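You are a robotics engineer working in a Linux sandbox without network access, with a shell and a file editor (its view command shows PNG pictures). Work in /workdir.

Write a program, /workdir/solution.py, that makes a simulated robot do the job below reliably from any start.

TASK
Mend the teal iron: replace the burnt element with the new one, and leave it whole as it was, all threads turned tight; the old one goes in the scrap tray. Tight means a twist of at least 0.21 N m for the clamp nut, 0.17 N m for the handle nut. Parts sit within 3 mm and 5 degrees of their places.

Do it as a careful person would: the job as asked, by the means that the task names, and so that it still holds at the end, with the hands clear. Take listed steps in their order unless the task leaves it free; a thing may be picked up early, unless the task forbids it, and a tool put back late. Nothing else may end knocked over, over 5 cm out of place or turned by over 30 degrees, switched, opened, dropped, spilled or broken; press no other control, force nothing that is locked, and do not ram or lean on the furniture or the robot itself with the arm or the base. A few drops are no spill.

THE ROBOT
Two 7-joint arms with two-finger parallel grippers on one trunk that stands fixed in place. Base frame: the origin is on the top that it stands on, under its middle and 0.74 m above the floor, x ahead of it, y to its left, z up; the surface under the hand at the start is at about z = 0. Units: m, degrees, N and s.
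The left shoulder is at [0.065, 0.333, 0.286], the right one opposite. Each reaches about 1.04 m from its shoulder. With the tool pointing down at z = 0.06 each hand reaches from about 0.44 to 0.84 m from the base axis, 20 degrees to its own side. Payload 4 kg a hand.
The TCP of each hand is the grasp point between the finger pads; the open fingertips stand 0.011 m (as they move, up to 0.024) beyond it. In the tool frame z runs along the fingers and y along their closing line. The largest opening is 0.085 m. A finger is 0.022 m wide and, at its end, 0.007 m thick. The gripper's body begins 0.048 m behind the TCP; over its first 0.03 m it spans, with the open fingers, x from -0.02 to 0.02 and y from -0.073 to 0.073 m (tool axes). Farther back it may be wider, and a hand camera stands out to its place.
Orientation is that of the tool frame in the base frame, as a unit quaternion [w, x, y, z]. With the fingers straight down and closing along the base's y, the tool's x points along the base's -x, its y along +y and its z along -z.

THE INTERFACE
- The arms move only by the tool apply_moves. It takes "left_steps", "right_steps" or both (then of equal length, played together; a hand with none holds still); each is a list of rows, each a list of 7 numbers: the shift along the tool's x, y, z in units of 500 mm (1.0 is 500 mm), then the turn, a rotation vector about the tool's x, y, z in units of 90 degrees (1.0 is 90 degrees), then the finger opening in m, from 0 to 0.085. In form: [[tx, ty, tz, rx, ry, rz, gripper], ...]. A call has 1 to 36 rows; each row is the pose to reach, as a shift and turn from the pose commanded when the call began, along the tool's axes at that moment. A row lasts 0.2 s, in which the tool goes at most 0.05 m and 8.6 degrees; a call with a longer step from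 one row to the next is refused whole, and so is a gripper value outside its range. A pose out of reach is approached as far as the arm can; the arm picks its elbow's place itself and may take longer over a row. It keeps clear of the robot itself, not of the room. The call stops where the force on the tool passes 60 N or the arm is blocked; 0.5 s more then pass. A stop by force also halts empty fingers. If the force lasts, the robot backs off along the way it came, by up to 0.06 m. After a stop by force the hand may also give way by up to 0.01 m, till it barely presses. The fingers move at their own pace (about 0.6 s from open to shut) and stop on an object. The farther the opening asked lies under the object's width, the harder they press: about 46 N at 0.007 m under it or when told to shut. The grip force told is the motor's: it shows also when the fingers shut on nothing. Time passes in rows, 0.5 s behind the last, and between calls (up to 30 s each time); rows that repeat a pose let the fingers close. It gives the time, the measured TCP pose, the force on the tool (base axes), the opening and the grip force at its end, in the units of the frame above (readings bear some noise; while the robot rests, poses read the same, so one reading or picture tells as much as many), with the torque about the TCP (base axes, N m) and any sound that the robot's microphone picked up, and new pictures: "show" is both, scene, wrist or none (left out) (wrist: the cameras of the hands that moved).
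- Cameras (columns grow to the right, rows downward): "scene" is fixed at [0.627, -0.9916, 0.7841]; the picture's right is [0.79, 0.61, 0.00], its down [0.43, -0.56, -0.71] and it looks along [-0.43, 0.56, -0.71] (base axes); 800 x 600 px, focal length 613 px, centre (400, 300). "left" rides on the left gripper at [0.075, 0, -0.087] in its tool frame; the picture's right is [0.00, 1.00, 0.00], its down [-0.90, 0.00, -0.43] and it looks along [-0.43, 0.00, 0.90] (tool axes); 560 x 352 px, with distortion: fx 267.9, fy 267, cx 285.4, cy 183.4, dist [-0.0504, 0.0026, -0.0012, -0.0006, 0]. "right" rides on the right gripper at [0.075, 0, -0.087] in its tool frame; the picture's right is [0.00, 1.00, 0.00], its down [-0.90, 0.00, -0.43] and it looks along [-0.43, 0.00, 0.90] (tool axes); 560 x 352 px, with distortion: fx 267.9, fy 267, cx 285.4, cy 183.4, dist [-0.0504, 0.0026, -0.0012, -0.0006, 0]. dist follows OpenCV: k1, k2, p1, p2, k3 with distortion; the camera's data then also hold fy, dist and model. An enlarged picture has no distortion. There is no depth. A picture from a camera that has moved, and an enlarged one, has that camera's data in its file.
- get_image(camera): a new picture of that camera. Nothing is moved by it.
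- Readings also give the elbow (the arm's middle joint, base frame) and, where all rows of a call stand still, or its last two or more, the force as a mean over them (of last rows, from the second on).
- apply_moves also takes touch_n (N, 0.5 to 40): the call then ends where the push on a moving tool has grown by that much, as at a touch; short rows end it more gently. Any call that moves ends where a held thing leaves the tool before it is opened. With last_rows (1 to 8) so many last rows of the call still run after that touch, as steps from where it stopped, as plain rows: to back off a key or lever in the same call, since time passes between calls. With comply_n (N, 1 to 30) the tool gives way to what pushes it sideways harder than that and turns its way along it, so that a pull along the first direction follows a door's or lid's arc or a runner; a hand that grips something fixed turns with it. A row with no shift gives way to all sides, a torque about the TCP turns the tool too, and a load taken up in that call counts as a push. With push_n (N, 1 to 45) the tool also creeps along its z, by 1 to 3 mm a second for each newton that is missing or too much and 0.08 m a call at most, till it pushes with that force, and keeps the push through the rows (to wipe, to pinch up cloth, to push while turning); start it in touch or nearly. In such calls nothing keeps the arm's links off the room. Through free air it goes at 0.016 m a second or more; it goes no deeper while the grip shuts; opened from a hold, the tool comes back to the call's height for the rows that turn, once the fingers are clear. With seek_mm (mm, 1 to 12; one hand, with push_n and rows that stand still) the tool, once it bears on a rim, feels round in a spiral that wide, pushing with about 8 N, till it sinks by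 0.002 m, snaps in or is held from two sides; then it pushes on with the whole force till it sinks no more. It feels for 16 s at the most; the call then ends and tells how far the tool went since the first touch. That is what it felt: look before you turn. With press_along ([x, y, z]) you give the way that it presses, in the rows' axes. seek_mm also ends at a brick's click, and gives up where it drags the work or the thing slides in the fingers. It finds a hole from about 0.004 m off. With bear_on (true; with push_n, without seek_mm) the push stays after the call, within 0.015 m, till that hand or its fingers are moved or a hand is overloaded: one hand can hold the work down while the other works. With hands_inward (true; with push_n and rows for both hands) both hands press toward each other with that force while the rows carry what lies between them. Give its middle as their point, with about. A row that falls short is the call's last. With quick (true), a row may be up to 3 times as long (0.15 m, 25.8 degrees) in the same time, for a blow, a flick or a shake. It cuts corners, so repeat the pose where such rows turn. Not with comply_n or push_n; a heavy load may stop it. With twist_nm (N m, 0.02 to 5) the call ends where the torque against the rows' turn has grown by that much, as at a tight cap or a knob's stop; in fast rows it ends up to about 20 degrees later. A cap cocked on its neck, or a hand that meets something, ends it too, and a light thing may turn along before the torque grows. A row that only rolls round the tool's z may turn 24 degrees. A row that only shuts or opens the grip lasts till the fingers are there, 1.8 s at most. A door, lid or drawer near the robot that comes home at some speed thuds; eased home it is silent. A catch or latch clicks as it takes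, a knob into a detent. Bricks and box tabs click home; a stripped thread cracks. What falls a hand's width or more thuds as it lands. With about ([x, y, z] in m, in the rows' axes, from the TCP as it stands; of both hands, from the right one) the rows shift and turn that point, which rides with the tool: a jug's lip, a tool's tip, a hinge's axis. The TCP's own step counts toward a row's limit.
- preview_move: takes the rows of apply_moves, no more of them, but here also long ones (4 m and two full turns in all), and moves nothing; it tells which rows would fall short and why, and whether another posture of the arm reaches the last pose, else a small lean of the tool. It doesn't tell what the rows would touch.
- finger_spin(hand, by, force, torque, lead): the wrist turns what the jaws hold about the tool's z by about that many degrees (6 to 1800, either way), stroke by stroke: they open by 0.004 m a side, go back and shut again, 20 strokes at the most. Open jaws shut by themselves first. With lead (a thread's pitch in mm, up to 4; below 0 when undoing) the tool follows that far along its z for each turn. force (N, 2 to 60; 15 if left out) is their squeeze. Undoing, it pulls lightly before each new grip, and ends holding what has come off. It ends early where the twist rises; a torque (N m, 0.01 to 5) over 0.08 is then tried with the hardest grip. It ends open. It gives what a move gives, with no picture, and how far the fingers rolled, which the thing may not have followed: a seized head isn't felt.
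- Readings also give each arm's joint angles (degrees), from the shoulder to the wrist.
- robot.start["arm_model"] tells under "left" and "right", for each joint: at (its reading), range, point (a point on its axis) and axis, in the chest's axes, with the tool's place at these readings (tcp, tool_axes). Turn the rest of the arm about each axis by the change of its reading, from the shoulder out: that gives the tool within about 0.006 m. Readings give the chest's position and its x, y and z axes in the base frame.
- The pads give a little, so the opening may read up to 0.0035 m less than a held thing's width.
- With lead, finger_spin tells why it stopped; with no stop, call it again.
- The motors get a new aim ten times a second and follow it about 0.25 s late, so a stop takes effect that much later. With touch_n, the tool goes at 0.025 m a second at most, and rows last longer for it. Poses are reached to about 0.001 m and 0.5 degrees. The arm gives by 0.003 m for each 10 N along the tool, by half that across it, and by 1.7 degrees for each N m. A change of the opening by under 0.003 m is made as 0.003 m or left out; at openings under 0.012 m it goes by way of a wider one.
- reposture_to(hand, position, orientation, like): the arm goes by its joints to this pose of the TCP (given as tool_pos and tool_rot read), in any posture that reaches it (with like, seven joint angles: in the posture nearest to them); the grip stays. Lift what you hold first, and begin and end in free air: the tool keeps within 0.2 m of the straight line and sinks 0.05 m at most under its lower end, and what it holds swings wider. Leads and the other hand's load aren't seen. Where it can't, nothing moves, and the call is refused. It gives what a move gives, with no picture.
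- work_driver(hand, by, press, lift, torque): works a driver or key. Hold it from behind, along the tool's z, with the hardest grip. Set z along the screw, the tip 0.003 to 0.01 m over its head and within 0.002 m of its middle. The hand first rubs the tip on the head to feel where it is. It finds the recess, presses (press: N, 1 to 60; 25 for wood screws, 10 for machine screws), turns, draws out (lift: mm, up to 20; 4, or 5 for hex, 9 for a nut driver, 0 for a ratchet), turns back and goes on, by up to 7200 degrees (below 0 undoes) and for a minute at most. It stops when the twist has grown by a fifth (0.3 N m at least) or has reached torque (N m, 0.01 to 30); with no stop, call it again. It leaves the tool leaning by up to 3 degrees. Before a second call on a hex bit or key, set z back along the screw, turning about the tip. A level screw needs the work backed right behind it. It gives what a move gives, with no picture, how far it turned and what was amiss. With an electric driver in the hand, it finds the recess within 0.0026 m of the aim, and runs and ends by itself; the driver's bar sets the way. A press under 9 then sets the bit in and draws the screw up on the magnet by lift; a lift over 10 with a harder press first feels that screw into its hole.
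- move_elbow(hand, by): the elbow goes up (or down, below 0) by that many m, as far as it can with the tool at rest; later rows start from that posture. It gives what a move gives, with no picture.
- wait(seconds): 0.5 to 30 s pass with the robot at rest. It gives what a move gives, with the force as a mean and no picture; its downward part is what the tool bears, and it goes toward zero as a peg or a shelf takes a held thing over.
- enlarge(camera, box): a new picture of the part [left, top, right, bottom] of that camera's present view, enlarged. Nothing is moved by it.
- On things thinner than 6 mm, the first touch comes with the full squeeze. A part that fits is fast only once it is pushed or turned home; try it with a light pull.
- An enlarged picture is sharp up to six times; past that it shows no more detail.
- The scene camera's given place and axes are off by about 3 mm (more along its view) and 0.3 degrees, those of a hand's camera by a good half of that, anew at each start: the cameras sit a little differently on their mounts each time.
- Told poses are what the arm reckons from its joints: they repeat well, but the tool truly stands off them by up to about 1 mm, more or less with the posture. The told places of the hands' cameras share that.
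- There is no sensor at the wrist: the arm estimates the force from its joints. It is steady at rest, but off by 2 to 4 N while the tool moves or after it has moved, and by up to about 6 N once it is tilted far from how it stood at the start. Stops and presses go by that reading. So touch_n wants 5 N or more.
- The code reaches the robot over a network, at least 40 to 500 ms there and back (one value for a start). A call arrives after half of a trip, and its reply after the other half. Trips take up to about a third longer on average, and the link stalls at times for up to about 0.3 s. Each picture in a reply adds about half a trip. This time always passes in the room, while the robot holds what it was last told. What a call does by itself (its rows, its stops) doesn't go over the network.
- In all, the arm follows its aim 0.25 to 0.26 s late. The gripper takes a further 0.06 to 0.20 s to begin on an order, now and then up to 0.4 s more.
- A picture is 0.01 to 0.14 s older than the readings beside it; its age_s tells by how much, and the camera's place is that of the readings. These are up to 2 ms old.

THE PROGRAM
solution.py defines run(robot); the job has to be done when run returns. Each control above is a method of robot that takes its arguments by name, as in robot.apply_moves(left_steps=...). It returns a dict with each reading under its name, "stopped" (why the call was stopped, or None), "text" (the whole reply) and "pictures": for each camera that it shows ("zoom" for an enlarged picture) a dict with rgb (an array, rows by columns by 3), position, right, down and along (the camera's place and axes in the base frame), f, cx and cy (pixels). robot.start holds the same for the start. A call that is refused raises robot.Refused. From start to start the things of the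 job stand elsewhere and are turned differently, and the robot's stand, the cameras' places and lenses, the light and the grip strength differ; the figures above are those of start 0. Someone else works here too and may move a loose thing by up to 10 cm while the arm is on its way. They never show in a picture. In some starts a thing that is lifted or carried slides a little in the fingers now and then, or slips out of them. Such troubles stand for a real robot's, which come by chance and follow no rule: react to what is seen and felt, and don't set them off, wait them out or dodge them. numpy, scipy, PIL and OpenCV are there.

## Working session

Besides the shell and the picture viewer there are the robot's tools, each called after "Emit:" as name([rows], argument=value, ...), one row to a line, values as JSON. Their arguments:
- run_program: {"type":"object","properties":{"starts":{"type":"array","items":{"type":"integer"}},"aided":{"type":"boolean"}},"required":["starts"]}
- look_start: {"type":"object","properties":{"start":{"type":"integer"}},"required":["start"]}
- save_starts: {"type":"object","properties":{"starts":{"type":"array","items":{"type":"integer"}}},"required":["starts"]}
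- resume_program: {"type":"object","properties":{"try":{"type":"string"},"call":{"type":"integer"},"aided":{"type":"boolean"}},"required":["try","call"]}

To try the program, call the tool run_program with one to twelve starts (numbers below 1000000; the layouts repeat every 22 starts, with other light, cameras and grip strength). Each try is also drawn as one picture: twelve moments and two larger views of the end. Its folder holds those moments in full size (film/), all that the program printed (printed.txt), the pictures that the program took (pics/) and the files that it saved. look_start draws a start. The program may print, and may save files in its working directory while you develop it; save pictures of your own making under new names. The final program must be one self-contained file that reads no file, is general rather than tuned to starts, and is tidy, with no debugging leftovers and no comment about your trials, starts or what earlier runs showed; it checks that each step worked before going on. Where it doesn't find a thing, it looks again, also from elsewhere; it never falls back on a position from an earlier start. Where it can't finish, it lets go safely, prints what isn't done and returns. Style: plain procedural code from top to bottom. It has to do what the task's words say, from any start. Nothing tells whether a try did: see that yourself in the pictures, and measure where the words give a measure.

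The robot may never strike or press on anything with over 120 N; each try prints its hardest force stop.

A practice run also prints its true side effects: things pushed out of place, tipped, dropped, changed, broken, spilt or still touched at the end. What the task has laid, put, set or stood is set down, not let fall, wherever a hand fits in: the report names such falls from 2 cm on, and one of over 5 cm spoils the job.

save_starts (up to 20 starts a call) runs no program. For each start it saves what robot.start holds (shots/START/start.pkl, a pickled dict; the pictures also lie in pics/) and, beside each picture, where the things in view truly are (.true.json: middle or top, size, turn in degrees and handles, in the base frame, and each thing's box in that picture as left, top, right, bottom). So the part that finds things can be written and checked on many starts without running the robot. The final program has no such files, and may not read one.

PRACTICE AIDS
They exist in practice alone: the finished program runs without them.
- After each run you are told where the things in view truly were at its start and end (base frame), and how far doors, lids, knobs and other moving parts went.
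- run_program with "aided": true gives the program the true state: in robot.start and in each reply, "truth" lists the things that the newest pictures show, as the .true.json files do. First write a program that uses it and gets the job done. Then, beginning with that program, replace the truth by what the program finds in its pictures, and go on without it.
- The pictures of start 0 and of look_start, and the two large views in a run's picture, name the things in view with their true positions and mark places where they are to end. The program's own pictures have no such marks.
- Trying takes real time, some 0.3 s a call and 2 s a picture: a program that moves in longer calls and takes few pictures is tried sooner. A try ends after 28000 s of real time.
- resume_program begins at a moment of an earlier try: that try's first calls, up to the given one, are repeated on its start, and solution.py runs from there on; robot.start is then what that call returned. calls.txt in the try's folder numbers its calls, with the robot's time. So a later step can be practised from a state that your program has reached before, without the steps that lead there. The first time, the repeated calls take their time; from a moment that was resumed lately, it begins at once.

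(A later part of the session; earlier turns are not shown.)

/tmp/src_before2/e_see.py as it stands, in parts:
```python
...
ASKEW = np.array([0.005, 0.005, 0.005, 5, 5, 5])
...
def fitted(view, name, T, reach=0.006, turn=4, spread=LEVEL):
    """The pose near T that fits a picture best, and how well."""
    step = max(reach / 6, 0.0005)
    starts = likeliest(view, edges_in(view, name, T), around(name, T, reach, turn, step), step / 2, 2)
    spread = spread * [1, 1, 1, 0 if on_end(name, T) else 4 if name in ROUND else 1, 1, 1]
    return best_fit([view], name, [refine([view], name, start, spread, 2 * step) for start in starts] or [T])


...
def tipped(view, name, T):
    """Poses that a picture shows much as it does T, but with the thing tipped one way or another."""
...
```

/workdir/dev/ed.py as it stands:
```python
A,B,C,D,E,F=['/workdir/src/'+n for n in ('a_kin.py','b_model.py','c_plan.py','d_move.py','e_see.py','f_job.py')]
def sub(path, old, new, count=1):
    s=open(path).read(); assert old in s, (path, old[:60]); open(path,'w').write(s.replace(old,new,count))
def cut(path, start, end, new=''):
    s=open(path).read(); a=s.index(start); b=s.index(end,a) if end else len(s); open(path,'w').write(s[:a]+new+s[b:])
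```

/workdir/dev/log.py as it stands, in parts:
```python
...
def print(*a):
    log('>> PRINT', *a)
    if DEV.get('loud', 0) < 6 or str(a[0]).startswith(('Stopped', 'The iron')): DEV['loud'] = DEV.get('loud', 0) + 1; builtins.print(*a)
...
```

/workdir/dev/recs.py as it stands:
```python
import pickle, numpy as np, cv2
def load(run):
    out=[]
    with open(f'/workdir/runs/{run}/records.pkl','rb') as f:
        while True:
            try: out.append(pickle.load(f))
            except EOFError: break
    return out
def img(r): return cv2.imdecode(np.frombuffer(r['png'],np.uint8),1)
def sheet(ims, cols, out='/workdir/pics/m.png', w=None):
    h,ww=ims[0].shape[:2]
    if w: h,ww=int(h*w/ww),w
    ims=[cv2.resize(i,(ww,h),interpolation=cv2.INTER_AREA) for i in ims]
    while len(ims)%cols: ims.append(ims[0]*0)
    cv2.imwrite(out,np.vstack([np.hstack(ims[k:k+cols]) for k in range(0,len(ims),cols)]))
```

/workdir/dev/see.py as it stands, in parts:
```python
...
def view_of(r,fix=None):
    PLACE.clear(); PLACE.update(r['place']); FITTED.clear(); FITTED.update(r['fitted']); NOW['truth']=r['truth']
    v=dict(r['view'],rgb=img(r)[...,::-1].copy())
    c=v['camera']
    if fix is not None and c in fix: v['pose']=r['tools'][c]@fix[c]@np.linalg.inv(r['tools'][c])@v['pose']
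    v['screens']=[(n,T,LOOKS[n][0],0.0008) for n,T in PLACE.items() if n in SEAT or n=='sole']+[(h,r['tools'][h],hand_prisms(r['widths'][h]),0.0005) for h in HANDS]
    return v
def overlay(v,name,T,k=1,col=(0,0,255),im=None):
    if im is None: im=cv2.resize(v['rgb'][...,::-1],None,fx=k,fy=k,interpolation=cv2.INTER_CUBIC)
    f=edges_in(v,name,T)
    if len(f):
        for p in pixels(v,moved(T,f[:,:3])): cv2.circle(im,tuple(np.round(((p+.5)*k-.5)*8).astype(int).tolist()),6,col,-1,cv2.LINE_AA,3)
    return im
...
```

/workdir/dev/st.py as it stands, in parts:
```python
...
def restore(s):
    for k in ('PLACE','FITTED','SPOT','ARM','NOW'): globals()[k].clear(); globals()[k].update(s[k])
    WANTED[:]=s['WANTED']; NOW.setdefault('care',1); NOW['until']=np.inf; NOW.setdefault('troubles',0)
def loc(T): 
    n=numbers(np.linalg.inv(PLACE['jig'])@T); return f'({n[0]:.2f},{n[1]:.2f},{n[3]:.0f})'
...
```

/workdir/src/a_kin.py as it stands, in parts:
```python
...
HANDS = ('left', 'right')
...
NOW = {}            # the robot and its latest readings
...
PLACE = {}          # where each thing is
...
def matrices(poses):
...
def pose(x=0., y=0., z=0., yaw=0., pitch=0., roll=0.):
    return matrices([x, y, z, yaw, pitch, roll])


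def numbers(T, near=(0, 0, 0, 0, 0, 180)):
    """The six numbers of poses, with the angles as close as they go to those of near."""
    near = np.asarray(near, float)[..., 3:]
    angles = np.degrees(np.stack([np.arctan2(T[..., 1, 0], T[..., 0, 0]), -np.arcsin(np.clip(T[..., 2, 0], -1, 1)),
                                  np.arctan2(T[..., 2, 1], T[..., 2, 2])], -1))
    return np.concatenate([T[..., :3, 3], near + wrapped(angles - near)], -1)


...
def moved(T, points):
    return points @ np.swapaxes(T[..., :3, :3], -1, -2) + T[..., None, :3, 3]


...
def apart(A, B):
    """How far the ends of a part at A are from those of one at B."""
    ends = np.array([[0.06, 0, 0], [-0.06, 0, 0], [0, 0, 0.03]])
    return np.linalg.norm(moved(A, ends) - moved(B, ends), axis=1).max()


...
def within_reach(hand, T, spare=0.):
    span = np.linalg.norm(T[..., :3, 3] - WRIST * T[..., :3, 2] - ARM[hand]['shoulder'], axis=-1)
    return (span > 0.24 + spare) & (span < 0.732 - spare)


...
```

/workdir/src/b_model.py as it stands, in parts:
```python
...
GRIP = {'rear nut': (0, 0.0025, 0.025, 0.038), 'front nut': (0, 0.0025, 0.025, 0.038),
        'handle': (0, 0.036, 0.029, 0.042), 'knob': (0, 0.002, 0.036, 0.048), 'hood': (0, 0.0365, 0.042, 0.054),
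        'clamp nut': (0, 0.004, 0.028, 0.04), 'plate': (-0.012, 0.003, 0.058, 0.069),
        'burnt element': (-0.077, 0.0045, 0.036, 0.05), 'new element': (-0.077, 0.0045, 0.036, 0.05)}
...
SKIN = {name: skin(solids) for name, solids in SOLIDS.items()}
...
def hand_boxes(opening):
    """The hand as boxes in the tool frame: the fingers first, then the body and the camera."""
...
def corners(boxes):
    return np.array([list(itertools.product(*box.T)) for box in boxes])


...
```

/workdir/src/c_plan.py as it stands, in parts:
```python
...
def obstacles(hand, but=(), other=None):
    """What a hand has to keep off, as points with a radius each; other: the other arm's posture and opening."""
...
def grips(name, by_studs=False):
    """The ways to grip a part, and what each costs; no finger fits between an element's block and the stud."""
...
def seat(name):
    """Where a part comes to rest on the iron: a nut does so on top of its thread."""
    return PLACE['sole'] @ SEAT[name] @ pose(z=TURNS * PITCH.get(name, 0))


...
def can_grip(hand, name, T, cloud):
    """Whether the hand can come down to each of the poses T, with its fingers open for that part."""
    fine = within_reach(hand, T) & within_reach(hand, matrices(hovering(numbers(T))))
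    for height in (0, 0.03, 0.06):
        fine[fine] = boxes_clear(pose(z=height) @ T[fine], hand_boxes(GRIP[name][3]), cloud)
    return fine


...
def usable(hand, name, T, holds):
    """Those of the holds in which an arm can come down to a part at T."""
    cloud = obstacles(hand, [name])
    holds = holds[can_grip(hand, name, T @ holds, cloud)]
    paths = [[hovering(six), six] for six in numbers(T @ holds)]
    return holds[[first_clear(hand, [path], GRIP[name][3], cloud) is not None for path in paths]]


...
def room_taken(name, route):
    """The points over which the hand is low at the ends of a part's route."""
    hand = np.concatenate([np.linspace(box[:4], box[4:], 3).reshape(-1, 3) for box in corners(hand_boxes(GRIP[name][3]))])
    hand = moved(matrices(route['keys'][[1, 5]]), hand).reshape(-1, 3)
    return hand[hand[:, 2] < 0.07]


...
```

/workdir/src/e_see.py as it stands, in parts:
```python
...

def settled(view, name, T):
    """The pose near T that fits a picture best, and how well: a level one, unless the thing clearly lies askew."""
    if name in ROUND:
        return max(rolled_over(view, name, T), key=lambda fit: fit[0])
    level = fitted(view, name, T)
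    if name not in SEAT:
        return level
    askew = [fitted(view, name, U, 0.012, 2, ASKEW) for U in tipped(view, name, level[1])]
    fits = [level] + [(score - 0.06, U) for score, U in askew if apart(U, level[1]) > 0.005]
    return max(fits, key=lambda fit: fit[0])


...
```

View /workdir/runs/047_start67/film.png

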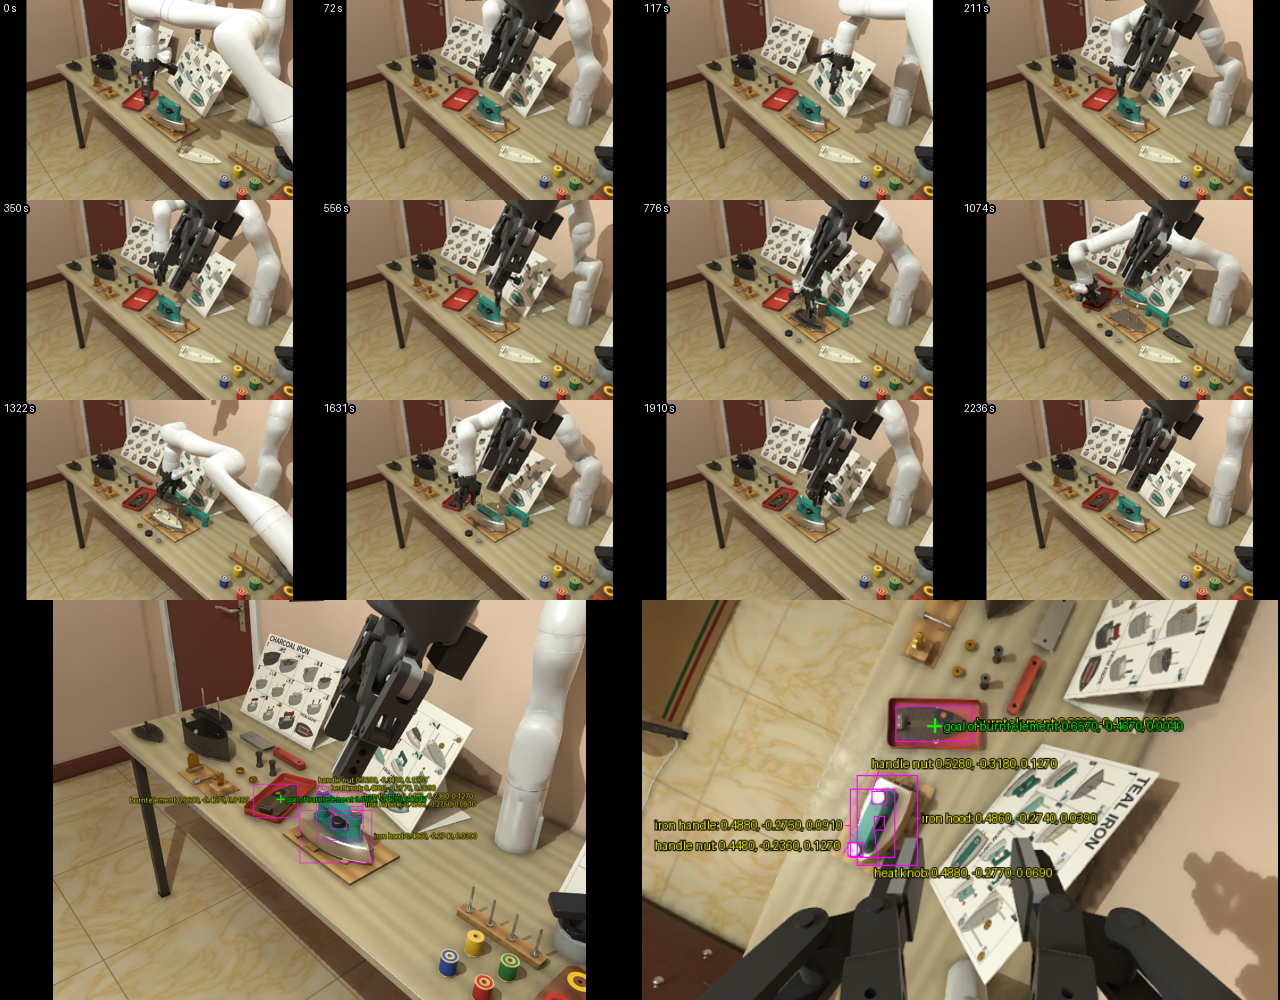

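```bash
cd /workdir; sed -n 380,500p runs/047_start67/log.txt | cut -c1-230
```

```text
   -> 0.1s {'keys': [[0.417, -0.079, 0.029, 521.778, -12.0, 180.0], [0.546, -0.332, 0.045, 495.3, -12.0, 180.0]], 'cost': 2.5}
## [1079] attempt new element
323 [1085] r repos0 {'like': [1.0, 37.0, 10.0, 81.0, -14.0, 73.0, 149.0]} p[0.5455, -0.331, 0.1704] a[135.4, -12.0, 180.2] F[-0.9, 1.4, -0.6] T0.1 w0.0496 q[2, 38, 11, 81, -14, 73, 149]  
324 [1086] r apply1  p[0.5455, -0.3311, 0.17] a[135.3, -12.0, 180.4] F[-1.0, 1.4, -0.6] T0.07 w0.0496 q[2, 38, 11, 81, -14, 73, 149]  
@@ sighted sole #52 0s True scores [0.78] [  0.4885  -0.2749   0.     135.3091   0.       0.    ] moved 0.2 err [-0.3  1.8 -0. ] yaw 0.3 tilt 0
## [1086] approach new element
326 [1088] r repos0 {'like': [29.0, 31.0, 0.0, 93.0, -10.0, 65.0, 138.0]} p[0.416, -0.079, 0.1701] a[161.8, -12.1, 180.0] F[-0.4, 1.1, 0.6] T0.17 w0.0496 q[27, 31, -2, 93, -9, 65, 137]  
327 [1089] r apply1  p[0.4168, -0.0798, 0.1697] a[161.8, -12.0, 180.1] F[-0.6, 1.4, 0.6] T0.25 w0.0496 q[27, 31, -2, 93, -9, 65, 137]  
@@ sighted new element #53 0s True scores [0.77] [  0.3412  -0.0532   0.     161.8359   0.       0.    ] moved 1.3 err [-0.1  1.6 -0.5] yaw -0.2 tilt 0
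329 [1090] r apply1  p[0.4176, -0.0783, 0.1699] a[161.8, -12.0, 180.1] F[-0.8, 0.8, 0.3] T0.14 w0.0496 q[28, 31, -2, 92, -9, 65, 137]  
330 [1097] r apply8 {'touch_n': 6} p[0.4177, -0.0782, 0.0295] a[161.8, -12.0, 180.1] F[-1.5, 0.6, -1.0] T0.23 w0.0496 q[28, 44, -2, 100, -11, 45, 141]  
331 [1098] r apply1  p[0.4176, -0.0783, 0.0294] a[161.8, -12.0, 180.1] F[-1.4, 1.3, -0.9] T0.24 w0.0359 q[28, 44, -2, 100, -11, 45, 141]  
## [1098] lift new element
332 [1100] r apply8 {'touch_n': 10} p[0.4173, -0.0785, 0.0708] a[161.8, -12.0, 179.9] F[-0.8, -0.6, -0.2] T-0.04 w0.0 q[27, 40, -2, 99, -10, 50, 140] row 3 (right hand): the held thing left the tool 
>> PRINT Trying again, as the new element has slipped out of the fingers.
## [1100] free_hands
333 [1101] r apply1  p[0.4172, -0.0785, 0.0708] a[161.8, -12.0, 179.9] F[-1.5, -0.8, -0.4] T-0.05 w0.012 q[27, 40, -2, 99, -10, 50, 140]  
334 [1102] r apply5  p[0.4171, -0.0783, 0.1703] a[161.8, -11.9, 179.9] F[0.8, 0.3, -0.7] T-0.02 w0.012 q[27, 31, -3, 93, -8, 65, 136]  
335 [1110] r repos0 {'like': [-20.0, 0.0, 0.0, 55.0, 0.0, 100.0, 0.0]} p[0.4247, -0.4621, 0.6064] a[-19.9, -25.0, 179.8] F[2.6, 1.4, 0.3] T-0.18 w0.012 q[-9, 0, 11, 55, 0, 100, 0]  
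336 [1114] l repos0 {'like': [55.0, 23.0, 0.0, 82.0, 9.0, 69.0, -57.0]} p[0.3859, -0.0535, 0.2868] a[-0.0, -10.4, 180.2] F[-1.0, -0.1, 2.5] T-0.31 w0.0236 q[54, 23, -1, 82, 10, 70, -58]  
337 [1116] l apply1  p[0.3867, -0.0533, 0.2867] a[-0.0, -10.3, 180.1] F[-1.3, -0.4, 2.1] T-0.21 w0.0851 q[54, 23, -1, 82, 10, 70, -58]  
@@ locate new element #56 13s None scores [0.69, 0.77, 0.79, 0.78, 0.75, 0.67, 0.73, 0.79, 0.43, 0.69, 0.47, 0.43] [  0.344   -0.055    0.     161.7549   0.       0.    ] moved 41.5 err [-1.4 -0.2 -0.5] yaw -0.2 tilt 0
## [1116] plan_route new element iron
   -> 0.1s {'keys': [[0.422, -0.081, 0.03, -18.245, 18.0, 180.0], [0.547, -0.333, 0.046, -44.691, 18.0, 180.0]], 'cost': 2.94}
## [1116] attempt new element
341 [1132] l repos0 {'like': [-10.0, 0.0, 0.0, 55.0, 0.0, 100.0, 0.0]} p[0.4426, 0.3957, 0.6067] a[10.3, -25.0, 179.7] F[-2.3, -1.1, 0.9] T-0.15 w0.0851 q[-2, 0, 8, 55, 0, 100, 0]  
342 [1135] r repos0 {'like': [-2.0, 41.0, 10.0, 75.0, -17.0, 80.0, -29.0]} p[0.5467, -0.3321, 0.1702] a[-44.6, 18.2, 179.9] F[1.1, 2.3, -0.2] T0.25 w0.012 q[-3, 41, 9, 75, -16, 80, -30]  
343 [1136] r apply1  p[0.5467, -0.3324, 0.1699] a[-44.6, 18.2, 179.9] F[1.2, 2.1, -0.8] T0.27 w0.05 q[-3, 41, 9, 75, -16, 80, -30]  
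@@ sighted sole #57 0s True scores [0.73] [  0.4885  -0.2749   0.     135.2635   0.       0.    ] moved 0.1 err [-0.4  1.8 -0. ] yaw 0.3 tilt 0
## [1136] approach new element
345 [1139] r repos0 {'like': [26.0, 34.0, 0.0, 88.0, -13.0, 71.0, -38.0]} p[0.4216, -0.0805, 0.1706] a[-18.2, 17.7, 179.8] F[-1.7, 1.4, 0.2] T0.06 w0.05 q[25, 34, -1, 88, -12, 71, -39]  
346 [1140] r apply1  p[0.4215, -0.0808, 0.1699] a[-18.3, 17.8, 180.0] F[-2.0, 1.7, -1.0] T0.15 w0.05 q[25, 34, -1, 88, -12, 71, -39]  
@@ sighted new element #58 0s True scores [0.69] [  0.3447  -0.0539   0.     161.6415   0.       0.    ] moved 1.5 err [-0.7  0.9 -0.5] yaw -0.4 tilt 0
348 [1141] r apply1  p[0.4222, -0.0797, 0.1699] a[-18.3, 17.8, 180.0] F[-0.3, 1.1, 1.5] T0.18 w0.05 q[25, 34, -1, 88, -12, 71, -39]  
349 [1147] r apply8 {'touch_n': 6} p[0.4221, -0.0799, 0.0297] a[-18.3, 17.8, 180.0] F[-1.0, 1.2, -0.6] T0.38 w0.05 q[25, 47, -2, 95, -14, 52, -34]  
350 [1149] r apply1  p[0.4222, -0.08, 0.0297] a[-18.3, 17.8, 180.0] F[-0.8, 0.3, 0.0] T0.29 w0.0359 q[25, 47, -2, 95, -14, 52, -34]  
## [1149] lift new element
351 [1156] r apply8 {'touch_n': 10} p[0.4228, -0.0798, 0.1881] a[-18.3, 18.1, 179.8] F[-0.5, 0.8, -2.6] T-0.07 w0.0359 q[25, 33, -1, 86, -12, 74, -40]  
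352 [1159] r apply12  p[0.5471, -0.3327, 0.188] a[-44.6, 18.1, 180.2] F[0.7, 0.7, -1.7] T0.1 w0.0359 q[-3, 40, 9, 74, -16, 82, -30]  
@@ check_hold new element #59 1s False scores [0.36, 0.57, 0.57, 0.57, 0.58] [  0.4894  -0.2748   0.1595 135.5891  -0.0938  -0.1579] moved 319.4 err [0.6 0.9 1. ] yaw -0.4 tilt 0
## [1159] slide_on new element right
354 [1162] r apply4  p[0.5458, -0.3324, 0.1665] a[-45.1, 18.0, 180.1] F[-0.5, 1.7, -2.0] T0.2 w0.0359 q[-3, 41, 9, 76, -16, 79, -30]  
355 [1162] r apply2  p[0.546, -0.3338, 0.1664] a[-44.7, 18.2, 179.7] F[-0.6, 0.4, -0.8] T0.13 w0.0359 q[-3, 42, 9, 75, -16, 80, -30]  
356 [1163] r apply2  p[0.5459, -0.3327, 0.1664] a[-44.9, 17.8, 180.2] F[-0.3, 2.4, 0.7] T0.23 w0.0359 q[-3, 41, 9, 76, -16, 79, -30]  
357 [1164] r apply2  p[0.5453, -0.3332, 0.1667] a[-45.2, 18.2, 179.7] F[-0.3, 0.4, -1.4] T0.08 w0.0359 q[-3, 41, 9, 76, -16, 79, -30]  
358 [1172] r apply36 {'touch_n': 6} p[0.5456, -0.3325, 0.0603] a[-45.2, 18.2, 179.7] F[-1.0, 0.5, 0.9] T0.18 w0.0359 q[-3, 50, 8, 81, -18, 66, -27]  
359 [1174] r apply7 {'touch_n': 6} p[0.5458, -0.3331, 0.0459] a[-45.2, 18.1, 179.8] F[-0.6, -0.4, 1.6] T0.09 w0.0359 q[-3, 51, 8, 82, -18, 64, -26] row 7 (right hand): TOUCH 
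360 [1175] r apply1  p[0.5459, -0.3331, 0.0458] a[-45.2, 18.1, 179.8] F[-0.3, -0.2, 0.9] T0.09 w0.0496 q[-3, 51, 8, 82, -18, 64, -26]  
361 [1177] r apply7  p[0.5453, -0.3335, 0.1704] a[-45.2, 18.0, 179.9] F[-1.4, 0.9, -0.1] T0.09 w0.0496 q[-3, 41, 9, 76, -16, 80, -30]  
## [1177] bring plate iron
## [1177] plan_route plate iron
   -> 0.2s {'keys': [[0.272, -0.187, 0.022, -44.839, 0.0, 180.0], [0.497, -0.283, 0.041, -44.736, 0.0, 180.0]], 'cost': 0.004}
## [1177] attempt plate
362 [1180] r repos0 {'like': [12.0, 26.0, 9.0, 100.0, -5.0, 54.0, -46.0]} p[0.4971, -0.2836, 0.1699] a[-44.6, -0.2, 180.1] F[0.1, 1.1, -1.2] T0.0 w0.0496 q[13, 26, 10, 100, -5, 54, -45]  
363 [1180] r apply1  p[0.497, -0.2832, 0.17] a[-44.6, -0.1, 180.0] F[0.1, 1.6, -1.3] T0.01 w0.0695 q[13, 26, 10, 100, -5, 54, -45]  
@@ sighted sole #60 0s True scores [0.73] [  0.488   -0.2747   0.     135.2231   0.       0.    ] moved 0.5 err [ 0.2  1.  -0. ] yaw 0.2 tilt 0
## [1180] approach plate
365 [1184] r repos0 {'like': [34.0, 5.0, 0.0, 131.0, 0.0, 44.0, -79.0]} p[0.2717, -0.1871, 0.1699] a[-44.8, 0.1, 180.2] F[-0.7, 0.0, 0.0] T0.07 w0.0695 q[35, 5, 1, 131, 0, 44, -78]  
366 [1184] r apply1  p[0.2721, -0.1871, 0.1699] a[-44.8, 0.2, 180.2] F[-0.6, 0.1, 0.0] T0.08 w0.0695 q[35, 5, 1, 131, 0, 44, -78]  
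@@ sighted plate #61 0s True scores [0.7] [  0.2635  -0.1778   0.     135.2327   0.       0.    ] moved 0.3 err [ 0.1  0.6 -0.5] yaw 0.2 tilt 0
368 [1186] r apply1  p[0.2719, -0.1861, 0.1699] a[-44.8, 0.2, 180.2] F[-1.2, 0.0, -0.3] T0.05 w0.0695 q[35, 5, 1, 131, 0, 44, -78]  
369 [1192] r apply8 {'touch_n': 6} p[0.2715, -0.1866, 0.0272] a[-44.8, 0.3, 180.0] F[0.3, 1.2, -0.5] T0.13 w0.0695 q[34, 30, 0, 142, -2, 8, -76] row 8 (right hand): TOUCH 
370 [1193] r apply1 {'touch_n': 6} p[0.2717, -0.1865, 0.0273] a[-44.8, 0.1, 180.1] F[-0.8, 1.2, -0.2] T0.19 w0.0695 q[34, 30, 0, 142, -2, 8, -76] row 1 (right hand): TOUCH 
>> PRINT Trying again, as the right hand met something on its way down.
## [1193] free_hands
371 [1195] r apply8  p[0.272, -0.1867, 0.1705] a[-44.8, 0.2, 180.2] F[-0.6, 0.3, -0.3] T0.07 w0.0695 q[36, 5, 2, 131, -1, 44, -78]  
372 [1200] r repos0 {'like': [-20.0, 0.0, 0.0, 55.0, 0.0, 100.0, 0.0]} p[0.4251, -0.4631, 0.6064] a[-20.0, -24.8, 180.2] F[-1.7, 0.2, -1.2] T-0.02 w0.0695 q[5, 0, 25, 55, 0, 100, 0]  
373 [1204] l repos0 {'like': [69.0, 33.0, 0.0, 65.0, 10.0, 78.0, -71.0]} p[0.3089, -0.1782, 0.2869] a[-0.1, -10.6, 180.0] F[-0.9, -0.1, 1.3] T-0.1 w0.0851 q[69, 34, 0, 65, 10, 78, -71]  
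374 [1205] l apply1  p[0.3093, -0.178, 0.2872] a[-0.1, -10.4, 180.0] F[-0.9, -0.1, 1.3] T-0.07 w0.0851 q[69, 34, -1, 65, 10, 78, -71]  
@@ locate plate #64 11s None scores [0.39, 0.35, 0.24, 0.3, 0.16, 0.3, 0.36, 0.31, 0.36, 0.14, 0.38, 0.27] [  0.2021  -0.1967   0.0117 134.5183   3.465   15.1678] moved 66.8 err [ 3.5 -0.  10.4] yaw 0.5 tilt 0
## [1205] plan_route plate iron
   -> 0.1s {'keys': [[0.214, -0.2, 0.034, -45.482, -3.465, 164.832], [0.497, -0.283, 0.041, -44.777, 0.0, 180.0]], 'cost': 0.18}
## [1205] attempt plate
378 [1221] l repos0 {'like': [-10.0, 0.0, 0.0, 55.0, 0.0, 100.0, 0.0]} p[0.4421, 0.3954, 0.6062] a[10.0, -24.9, 179.9] F[-0.6, -1.0, 1.8] T-0.26 w0.0851 q[-1, 0, 9, 55, 0, 100, 0]  
379 [1224] r repos0 {'like': [12.0, 26.0, 9.0, 100.0, -5.0, 54.0, -46.0]} p[0.4962, -0.2833, 0.1697] a[-44.7, -0.1, 179.8] F[-0.7, 0.9, -1.3] T-0.03 w0.0695 q[13, 26, 9, 100, -5, 54, -46]  
380 [1225] r apply1  p[0.4962, -0.2834, 0.1699] a[-44.7, 0.0, 179.7] F[-0.2, 0.9, -1.4] T-0.03 w0.0695 q[13, 26, 9, 100, -5, 54, -46]  
@@ sighted sole #65 0s True scores [0.73] [  0.4878  -0.2745   0.     135.1936   0.       0.    ] moved 0.3 err [ 0.   1.3 -0. ] yaw 0.2 tilt 0
## [1225] approach plate
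382 [1229] r repos0 {'like': [45.0, 10.0, -0.0, 128.0, 4.0, 58.0, -93.0]} p[0.2132, -0.2007, 0.17] a[-45.7, -3.5, 165.0] F[1.6, 1.4, 1.0] T0.14 w0.0695 q[45, 9, 0, 128, 4, 57, -94]  
383 [1230] r apply1  p[0.2135, -0.2006, 0.17] a[-45.6, -3.5, 165.0] F[1.7, 1.4, 1.0] T0.12 w0.0695 q[45, 10, 0, 128, 4, 57, -93]  
@@ sighted plate #66 0s True scores [0.51] [  0.2     -0.2001   0.0117 133.0686   3.465   15.1678] moved 5.4 err [ 1.7 -3.2 10.4] yaw -0.9 tilt 0
## [1230] plan_route plate iron
   -> 0.2s {'keys': [[0.212, -0.204, 0.034, -46.931, -3.465, 164.832], [0.496, -0.283, 0.041, -44.806, 0.0, 180.0]], 'cost': 0.04}
## [1230] attempt plate
385 [1233] r repos0 {'like': [12.0, 26.0, 9.0, 100.0, -5.0, 54.0, -46.0]} p[0.4962, -0.2831, 0.1703] a[-45.0, 0.1, 180.0] F[-0.8, -0.2, 2.2] T-0.04 w0.0695 q[11, 26, 7, 100, -4, 54, -47]  
386 [1234] r apply1  p[0.4962, -0.283, 0.1702] a[-45.0, 0.1, 180.0] F[-0.7, -0.2, 2.1] T-0.03 w0.0695 q[11, 26, 7, 100, -4, 54, -47]  
@@ sighted sole #67 0s True scores [0.73] [  0.488   -0.2745   0.     135.2052   0.       0.    ] moved 0.2 err [ 0.2  1.2 -0. ] yaw 0.2 tilt 0
## [1234] approach plate
388 [1238] r repos0 {'like': [44.0, 9.0, -0.0, 129.0, 4.0, 57.0, -94.0]} p[0.2116, -0.2037, 0.1701] a[-46.8, -3.5, 165.1] F[-0.5, 1.7, -0.1] T0.21 w0.0695 q[45, 9, 0, 129, 4, 57, -94]  
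389 [1238] r apply1  p[0.2117, -0.204, 0.1699] a[-46.8, -3.5, 165.0] F[-0.5, 1.7, -0.2] T0.2 w0.0695 q[44, 9, 0, 129, 4, 57, -94]  
@@ sighted plate #68 0s True scores [0.46] [  0.199   -0.1994   0.0117 132.7794   3.465   15.1678] moved 1.3 err [ 0.7 -2.5 10.4] yaw -1.2 tilt 0
391 [1240] r apply1  p[0.2106, -0.2035, 0.1698] a[-47.3, -3.5, 165.1] F[0.7, 0.4, 0.1] T0.15 w0.0695 q[45, 9, 0, 129, 4, 57, -94]  
392 [1246] r apply7 {'touch_n': 6} p[0.2097, -0.204, 0.0338] a[-47.3, -3.6, 165.0] F[-0.5, 1.0, 1.3] T0.27 w0.0695 q[46, 32, 2, 138, 5, 25, -97]  
393 [1247] r apply1  p[0.2098, -0.2035, 0.0348] a[-47.3, -3.6, 164.7] F[1.2, 1.7, 1.1] T0.07 w0.0 q[46, 32, 2, 138, 5, 26, -97]  
>> PRINT Trying again, as the fingers did not close on the plate.
## [1247] free_hands
394 [1248] r apply1  p[0.21, -0.2035, 0.0339] a[-47.3, -3.6, 164.7] F[1.3, 1.5, -0.5] T0.12 w0.012 q[46, 32, 2, 138, 5, 25, -97]  
395 [1250] r apply7  p[0.2103, -0.203, 0.1706] a[-47.3, -3.6, 164.9] F[-0.3, 0.8, -0.3] T0.06 w0.012 q[45, 9, 1, 129, 3, 58, -94]  
396 [1256] r repos0 {'like': [-20.0, 0.0, 0.0, 55.0, 0.0, 100.0, 0.0]} p[0.4248, -0.463, 0.6066] a[-20.1, -24.8, 180.1] F[0.0, 2.5, -1.1] T-0.14 w0.012 q[1, 0, 21, 55, 0, 100, 0]  
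397 [1261] l repos0 {'like': [76.0, 34.0, -0.0, 65.0, 10.0, 80.0, -78.0]} p[0.2445, -0.1998, 0.2867] a[-0.1, -10.7, 180.0] F[-0.5, 0.2, 3.0] T-0.15 w0.0851 q[76, 34, -1, 64, 11, 80, -78]  
398 [1262] l apply1  p[0.2447, -0.1997, 0.287] a[-0.1, -10.7, 179.9] F[-0.5, 0.2, 2.9] T-0.15 w0.0851 q[76, 34, -1, 64, 11, 80, -78]  
@@ locate plate #71 11s None scores [0.44, 0.41, 0.45, 0.5, 0.41, 0.43, 0.38, 0.39, 0.42, 0.38, 0.39, 0.42] [  0.1736  -0.2145   0.     125.854    0.       0.    ] moved 39.8 
## [1262] plan_route plate iron
   -> 0.3s {'keys': [[0.18, -0.222, 0.025, 125.854, 9.0, 183.0], [0.496, -0.281, 0.044, 135.205, 9.0, 183.0]], 'cost': 6.322}
## [1262] attempt plate
402 [1274] r repos0 {'like': [-20.0, 0.0, 0.0, 55.0, 0.0, 100.0, 0.0]} p[0.4249, -0.4627, 0.6064] a[-20.1, -24.8, 180.1] F[0.1, 2.5, -1.0] T-0.15 w0.012 q[1, 0, 21, 55, 0, 100, 0]  
403 [1288] l repos0 {'like': [52.0, 67.0, -10.0, 19.0, 8.0, 85.0, 170.0]} p[0.496, -0.2812, 0.1699] a[135.4, 9.0, 183.1] F[-1.2, 0.2, 1.8] T-0.27 w0.0851 q[52, 68, -14, 18, 12, 85, 169]  
404 [1289] l apply1  p[0.4961, -0.281, 0.1698] a[135.4, 9.0, 183.1] F[-1.2, 0.2, 1.8] T-0.25 w0.0692 q[52, 68, -14, 18, 12, 85, 169]  
@@ sighted sole #72 0s True scores [0.67] [  0.4877  -0.2761   0.     135.2751   0.       0.    ] moved 1.7 err [-0.1 -0.4 -0. ] yaw 0.3 tilt 0
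## [1289] approach plate
406 [1291] r repos0 {'like': [-20.0, 0.0, 0.0, 55.0, 0.0, 100.0, 0.0]} p[0.425, -0.4627, 0.6064] a[-20.1, -24.8, 180.1] F[0.0, 2.3, -1.1] T-0.14 w0.012 q[1, 0, 21, 55, 0, 100, 0]  
407 [1294] l repos0 {'like': [70.0, 36.0, -13.0, 84.0, 11.0, 52.0, 148.0]} p[0.1806, -0.222, 0.1698] a[125.9, 8.8, 183.0] F[-0.3, 0.9, 1.4] T-0.1 w0.0692 q[68, 36, -16, 84, 14, 52, 146]  
408 [1295] l apply1  p[0.1807, -0.2222, 0.1699] a[125.9, 8.8, 183.0] F[-0.4, 0.9, 1.5] T-0.13 w0.0692 q[68, 36, -16, 84, 14, 52, 146]  
@@ sighted plate #73 0s True scores [0.71] [  0.1749  -0.2145   0.     125.9131   0.       0.    ] moved 1.4 err [-0.2  0.  -0.5] yaw -0.1 tilt 0
410 [1297] l apply1  p[0.1818, -0.222, 0.1696] a[125.9, 8.8, 183.0] F[-0.2, 1.3, 1.2] T-0.09 w0.0692 q[68, 36, -16, 84, 14, 52, 146]  
411 [1303] l apply8 {'touch_n': 6} p[0.1811, -0.2221, 0.025] a[125.8, 8.9, 182.9] F[-0.3, 0.7, 2.6] T-0.11 w0.0692 q[71, 49, -12, 91, 18, 33, 142]  
412 [1304] l apply1  p[0.1812, -0.222, 0.0253] a[125.9, 8.8, 183.0] F[-0.7, 1.0, 3.2] T-0.17 w0.0583 q[71, 48, -12, 91, 18, 33, 142]  
## [1304] lift plate
413 [1311] l apply8 {'touch_n': 10} p[0.1814, -0.2223, 0.1834] a[125.9, 8.8, 183.0] F[0.3, 0.4, -4.1] T-0.27 w0.0583 q[68, 35, -16, 83, 13, 54, 147]  
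414 [1315] l apply14  p[0.4951, -0.2812, 0.1816] a[135.1, 9.1, 183.0] F[-1.0, 1.1, -2.3] T-0.18 w0.0583 q[52, 68, -14, 16, 12, 88, 169]  
@@ check_hold plate #74 1s False scores [0.67, 0.68, 0.68, 0.68, 0.58] [  0.4881  -0.2737   0.1576 135.1816   0.0502  -0.0239] moved 361.2 err [-0.3  0.7  0.1] yaw 0.2 tilt 0
```

```bash
cd /workdir; cat dev/see.py
```

```text
import sys,time,glob,pickle,json
sys.path.insert(0,'/workdir/dev')
from recs import *
for f in ('a_kin','b_model','c_plan','d_move','e_see'): exec(compile(open(f'/workdir/src/{f}.py').read(),f,'exec'))
src=open('/workdir/dev/truth.py').read(); exec(src[:src.index('def ask_truth')])
np.set_printoptions(precision=2,suppress=True,linewidth=200)
RUNS=sorted(p.split('/')[-2] for p in glob.glob('/workdir/runs/03[2-9]*/records.pkl'))
def hand_prisms(w):
    return [(slab(a[0],b[0],(b[1]-a[1])/2,v=(a[1]+b[1])/2)[::10],a[2],b[2]) for a,b in hand_boxes(w)[:7]]
def view_of(r,fix=None):
    PLACE.clear(); PLACE.update(r['place']); FITTED.clear(); FITTED.update(r['fitted']); NOW['truth']=r['truth']
    v=dict(r['view'],rgb=img(r)[...,::-1].copy())
    c=v['camera']
    if fix is not None and c in fix: v['pose']=r['tools'][c]@fix[c]@np.linalg.inv(r['tools'][c])@v['pose']
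    v['screens']=[(n,T,LOOKS[n][0],0.0008) for n,T in PLACE.items() if n in SEAT or n=='sole']+[(h,r['tools'][h],hand_prisms(r['widths'][h]),0.0005) for h in HANDS]
    return v
def overlay(v,name,T,k=1,col=(0,0,255),im=None):
    if im is None: im=cv2.resize(v['rgb'][...,::-1],None,fx=k,fy=k,interpolation=cv2.INTER_CUBIC)
    f=edges_in(v,name,T)
    if len(f):
        for p in pixels(v,moved(T,f[:,:3])): cv2.circle(im,tuple(np.round(((p+.5)*k-.5)*8).astype(int).tolist()),6,col,-1,cv2.LINE_AA,3)
    return im
exec(open('/workdir/src/f_job.py').read())
MOUNTS=pickle.load(open('/tmp/mounts.pkl','rb'))
def fix_of(run): return {h:MOUNTS[run,h][0] for h in HANDS if (run,h) in MOUNTS}
def start_view(k,cam='scene'):
    d=json.load(open(f'/workdir/shots/{k}/pics/000_{cam}.json')); rgb=cv2.imread(f'/workdir/shots/{k}/pics/000_{cam}.png')[...,::-1].copy()
    if 'dist' in d: rgb=cv2.undistort(rgb,np.array([[d['f'],0,d['cx']],[0,d['f'],d['cy']],[0,0,1]]),np.array(d['dist']))
    NOW['truth']=[t for c in ('scene','left','right') for t in json.load(open(f'/workdir/shots/{k}/pics/000_{c}.true.json'))['things']]
    PLACE.clear(); FITTED.clear()
    return dict(camera=cam,pose=camera_pose(d),f=d['f'],centre=np.array([d['cx'],d['cy']]),size=np.array(rgb.shape[1::-1]),rgb=rgb,screens=[])
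```

```bash
cd /workdir; cat dev/recs.py; cat > /tmp/v1.py <<'EOF'
exec(open('/workdir/dev/see.py').read())
R=load('047_start67')
ims=[]
T=pose(0.2021,-0.1967,0.0117,134.5183,3.465,15.1678)
for i in (61,62,63,65):
    r=R[i]; v=view_of(r); print(i+1,r['kind'],r['name'],[t for t in r['truth'] if 'pressure' in t['name']])
    ims.append(overlay(v,'plate',T,1))
cv2.imwrite('pics/m.png',np.vstack([np.hstack([cv2.resize(i,(700,440)) for i in ims[:2]]),np.hstack([cv2.resize(i,(700,440)) for i in ims[2:]])]))
EOF
python /tmp/v1.py
```

```text
import pickle, numpy as np, cv2
def load(run):
    out=[]
    with open(f'/workdir/runs/{run}/records.pkl','rb') as f:
        while True:
            try: out.append(pickle.load(f))
            except EOFError: break
    return out
def img(r): return cv2.imdecode(np.frombuffer(r['png'],np.uint8),1)
def sheet(ims, cols, out='/workdir/pics/m.png', w=None):
    h,ww=ims[0].shape[:2]
    if w: h,ww=int(h*w/ww),w
    ims=[cv2.resize(i,(ww,h),interpolation=cv2.INTER_AREA) for i in ims]
    while len(ims)%cols: ims.append(ims[0]*0)
    cv2.imwrite(out,np.vstack([np.hstack(ims[k:k+cols]) for k in range(0,len(ims),cols)]))
62 locate plate [{'name': 'pressure plate', 'centre': [0.192, -0.188, 0.006], 'size': [0.153, 0.058, 0.011], 'yaw': 134.0, 'tilt': 0, 'foot_top_z': [0.0, 0.011]}]
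63 locate plate [{'name': 'pressure plate', 'centre': [0.192, -0.188, 0.006], 'size': [0.153, 0.058, 0.011], 'yaw': 134.0, 'tilt': 0, 'foot_top_z': [0.0, 0.011]}]
64 locate plate [{'name': 'pressure plate', 'centre': [0.192, -0.188, 0.006], 'size': [0.153, 0.058, 0.011], 'yaw': 134.0, 'tilt': 0, 'foot_top_z': [0.0, 0.011]}]
66 sighted plate [{'name': 'pressure plate', 'centre': [0.192, -0.188, 0.006], 'size': [0.153, 0.058, 0.011], 'yaw': 134.0, 'tilt': 0, 'foot_top_z': [0.0, 0.011]}]
```

View /workdir/pics/m.png

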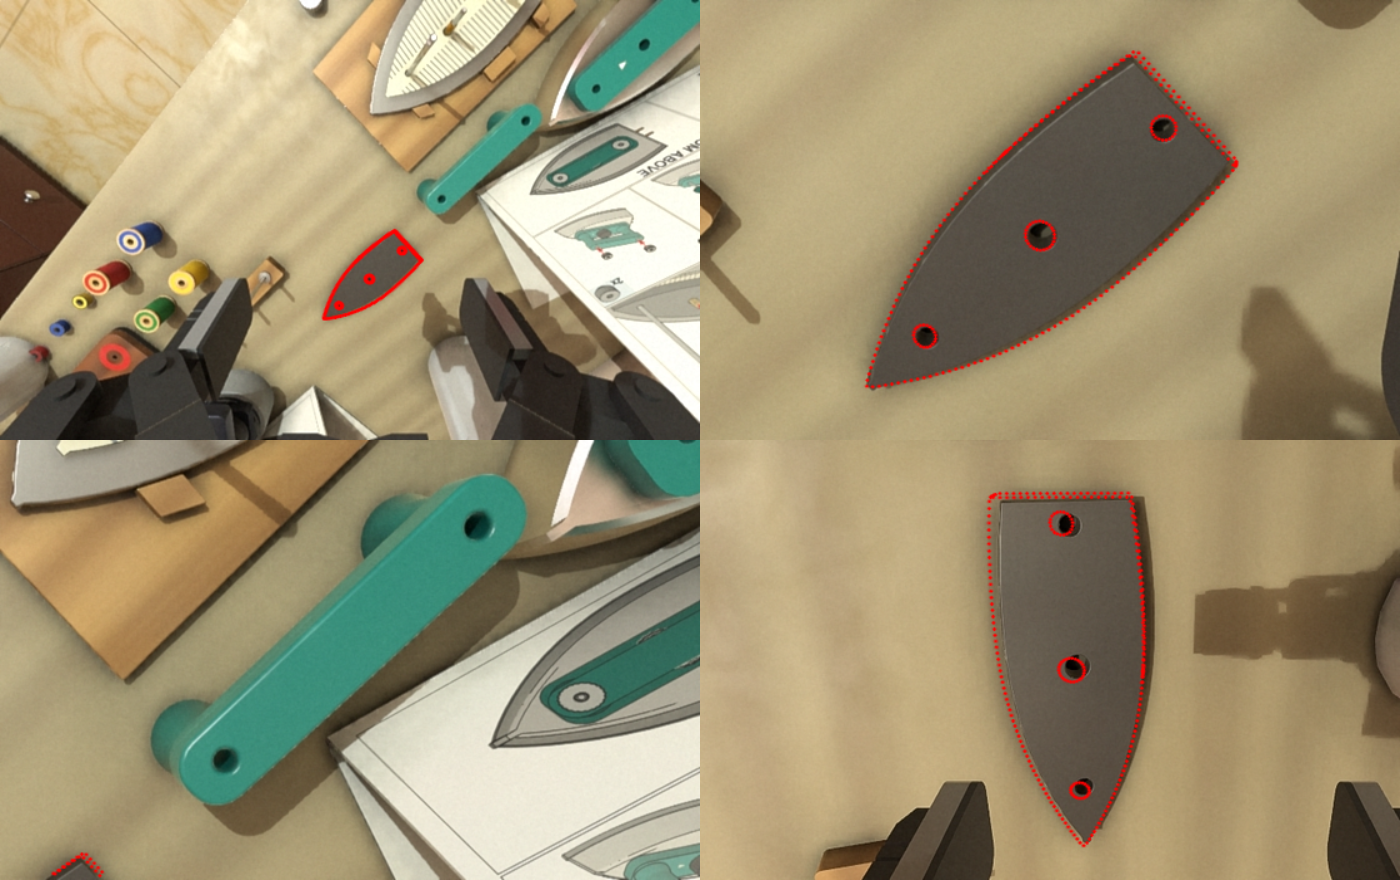

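```bash
cd /workdir; cat > /tmp/v2.py <<'EOF'
exec(open('/workdir/dev/see.py').read())
R=load('047_start67')
v=view_of(R[62]); T=pose(0.192,-0.188,0,134)@pose(-0.0105)
level=fitted(v,'plate',T); print(level[0],numbers(level[1],(0,)*6)*[1000,1000,1000,1,1,1])
for U in tipped(v,'plate',level[1]):
    s,U=fitted(v,'plate',U,0.012,2,ASKEW); print(round(s,2),numbers(U,(0,)*6)*[1000,1000,1000,1,1,1])
EOF
python /tmp/v2.py; grep -h "@@ locate" runs/04[1-7]_*/log.txt | grep -v "tray\|nut\|knob" | sed 's/scores \[[^]]*\]//' | cut -c1-170 | awk '{print}' | grep -v " 0\.  *0\.  *\]" 
```

```text
0.6536144246334828 [ 198.27 -195.49    0.    133.57    0.      0.  ]
0.66 [ 198.91 -195.84    2.53  132.95   -1.42    2.3 ]
0.72 [ 202.06 -196.75   11.57  134.49    3.36   15.09]
0.68 [ 198.08 -195.63   -0.16  132.89   -1.96    0.89]
0.72 [ 202.09 -196.79   11.79  134.57    3.54   15.66]
0.62 [ 199.04 -195.32    0.88  133.25   -0.56   -3.58]
0.67 [ 201.91 -196.08   10.29  133.6     2.02    4.14]
0.72 [ 202.2  -196.75   11.88  134.56    3.55   15.12]
0.68 [ 198.22 -195.58    0.04  133.03   -1.48    0.56]
0.72 [ 202.03 -196.69   11.95  134.75    4.08   15.83]
0.62 [ 199.15 -195.28    1.11  133.42   -0.13   -3.82]
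0.66 [ 199.17 -195.84    3.31  132.97   -1.39    2.42]
0.72 [ 202.08 -196.72   11.73  134.51    3.46   15.17]
0.66 [ 198.61 -195.62    1.84  132.94   -2.18    1.45]
0.67 [ 201.37 -197.31   12.76  134.69    4.44   23.34]
0.57 [ 199.75 -195.03    3.7   133.28   -2.07   -4.36]
@@ locate plate #73 8s None  [ 0.2385 -0.5459  0.006  91.0544 -1.9861 17.9394] moved 173.4 err [ 0.   1.5 -3.4] yaw 1.1 tilt 19
@@ locate handle #33 28s None  [   0.5933   -0.1891    0.058   149.5711    0.     -180.    ] moved 174.0 err [ 2.3 -2.1 -2. ] yaw 0.6 tilt 179
@@ locate burnt element #52 13s None  [  0.1707  -0.2277   0.0125 -74.3957  -5.4865  -6.4757] moved 10.5 err [-0.7  0.3  0.1] yaw -0.4 tilt 8
@@ locate burnt element #59 14s None  [  0.118   -0.1834   0.0082 -87.9387  -5.5015  -1.0236] moved 79.8 err [-0.7  1.2 -0.1] yaw 0.1 tilt 6
@@ locate plate #64 11s None  [  0.2021  -0.1967   0.0117 134.5183   3.465   15.1678] moved 66.8 err [ 3.5 -0.  10.4] yaw 0.5 tilt 0
```

```bash
cd /workdir; cat > /tmp/e3.py <<'EOF'
exec(open('/workdir/dev/ed.py').read())
sub(E,'''def settled(view, name, T):''','''def supported(name, T):
    """Whether a part at T lies flat on the bench or touches something that props it up."""
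    points = moved(T, SKIN[name])
    others = np.concatenate([moved(U, SKIN[other]) for other, U in PLACE.items() if other != name])
    flat = np.abs(T[2, :3]).max() > 0.996 and points[:, 2].min() < 0.004
    return flat or cKDTree(others).query(points)[0].min() < 0.01


def settled(view, name, T):''')
sub(E,"    fits = [level] + [(score - 0.06, U) for score, U in askew if apart(U, level[1]) > 0.005]\n    return max(fits, key=lambda fit: fit[0])\n",
"    askew = [(score - (0.06 if supported(name, U) else 0.2), U) for score, U in askew if apart(U, level[1]) > 0.005]\n    return max([level, *askew], key=lambda fit: fit[0])\n")
sub(C,'''    hand = np.concatenate([np.linspace(box[:4], box[4:], 3).reshape(-1, 3) for box in corners(hand_boxes(GRIP[name][3]))])
    hand = moved(matrices(route['keys'][[1, 5]]), hand).reshape(-1, 3)
''','''    boxes = corners(hand_boxes(GRIP[name][3]))
    hand = np.linspace(boxes[:, :4], boxes[:, 4:], 3).reshape(-1, 3)
    hand = moved(matrices(route['keys'][[1, 5]]), hand).reshape(-1, 3)
''')
EOF
python /tmp/e3.py; python - <<'EOF'
import cv2,numpy as np
a=[cv2.imread(f'/tmp/plan{k}.png') for k in ('02_21','10_21','12_21','15_21')]
cv2.imwrite('/workdir/pics/m.png',np.vstack([np.hstack(a[:2]),np.hstack(a[2:])]))
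EOF
cat > /tmp/p3.py <<'EOF'
exec(open('/workdir/dev/st.py').read())
for k,name in (('2_21','plate'),('10_21','handle'),('12_21','handle'),('15_21','new element')):
    restore(pickle.load(open(f'/tmp/st{k}.pkl','rb')))
    print(k,name,numbers(PLACE[name],(0,)*6), loc(PLACE[name]))
    for care in (1,0.35):
      NOW['care']=care
      holds,_=grips(name)
      for hand in HANDS:
        cloud=obstacles(hand,[name]); t=time.time()
        T=PLACE[name]@holds
        fine=can_grip(hand,name,T,cloud)
        print('  ',care,hand,'reach',within_reach(hand,T).sum(),'fine',fine.sum(),'arm',len(usable(hand,name,PLACE[name],holds)),'goal',can_grip(hand,name,seat(name)@holds,cloud).sum(),'blockers',[n for n in PLACE if n!=name and can_grip(hand,name,T,obstacles(hand,[name,n])).sum()>fine.sum()])
EOF
python /tmp/p3.py; for k in 2 10 12; do tail -c 400 /tmp/off$k.txt; echo; done
```

```text
2_21 plate [ 0.051 -0.208  0.    76.242  0.     0.   ] (0.14,0.15,-14)
   1 left reach 54 fine 0 arm 0 goal 4 blockers ['rear nut']
   1 right reach 6 fine 0 arm 0 goal 0 blockers ['rear nut']
   0.35 left reach 54 fine 0 arm 0 goal 6 blockers ['rear nut']
   0.35 right reach 6 fine 0 arm 0 goal 0 blockers ['rear nut']
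10_21 handle [-0.004 -0.435  0.    90.529  0.     0.   ] (0.11,0.15,1)
   1 left reach 18 fine 0 arm 0 goal 0 blockers []
   1 right reach 6 fine 6 arm 6 goal 36 blockers []
   0.35 left reach 18 fine 0 arm 0 goal 0 blockers []
   0.35 right reach 6 fine 6 arm 6 goal 36 blockers []
12_21 handle [   0.13    -0.061    0.    -120.253    0.       0.   ] (0.23,0.07,150)
   1 left reach 54 fine 0 arm 0 goal 36 blockers []
   1 right reach 36 fine 0 arm 0 goal 12 blockers []
   0.35 left reach 54 fine 0 arm 0 goal 36 blockers []
   0.35 right reach 36 fine 0 arm 0 goal 12 blockers []
15_21 new element [   0.174   -0.239    0.    -136.306    0.       0.   ] (0.30,-0.02,134)
   1 left reach 31 fine 10 arm 8 goal 0 blockers ['kits']
   1 right reach 24 fine 5 arm 5 goal 15 blockers ['kits']
   0.35 left reach 31 fine 14 arm 12 goal 0 blockers ['kits']
   0.35 right reach 24 fine 7 arm 5 goal 15 blockers ['kits']
0.11,0) <hold r> ROLLED knob 180(0.11,0.11,-175) rear nu:l l6 t-45(0.13,0.20,-90) TUMBLE 90(0.01,-0.10,8) knob:r l60 t-190(-0.11,-0.12,-140) knob:r l-37 t0(-0.31,-0.14,-140) hood:l l-0 t0(0.22,-0.14,0) [clamp l l-0 s100] clamp n:l l-0 t0(0.18,0.06,0) plate:l l5 t0(0.19,0.14,0) burnt e:r l-18 t-62(-0.23,-0.02,-62) new ele:r l18 t-69 MOVED plate(0.14,0.15,-14) FAILED the plate has no way to the iron
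,-0) hood:r l-0 t-30(-0.21,0.20,-30) [clamp r l-0 s120] clamp n:r l-0 t0(-0.16,-0.08,-0) plate:r l-0 t0(0.00,-0.14,0) burnt e:r l-18 t82(-0.24,0.01,82) new ele:r l12 t0 plate:r l-0 t0 clamp n:r l-0 t0 [clamp r l-0 s120] hood:r l-0 t30 knob:r l-0 t0 TUMBLE -90(0.21,-0.15,7) handle:r l30 t-7(0.03,0.11,0) handle:r l-30 t0(0.05,0.20,0) MOVED handle(0.11,0.15,1) FAILED the handle has no way to the iron
p n:l l45 t-0(0.17,0.06,-180) clamp n:l l30 t-0(0.17,0.06,135) clamp n:l l-15 t-0(0.17,0.06,90) clamp n:l l-30 t-0(0.17,0.06,45) clamp n:l l45 t-0(0.13,0.12,0) clamp n:l l58 t135(0.17,0.06,-180) clamp n:r l-42 t-45(0.32,-0.14,135) clamp n:l l-0 t-45 [clamp l l-0 s80] hood:l l-0 t-180 knob:l l-14 t45 TUMBLE 90(-0.06,-0.12,2) handle:r l-30 t148(0.23,0.07,150) FAILED the handle has no way to the iron
```

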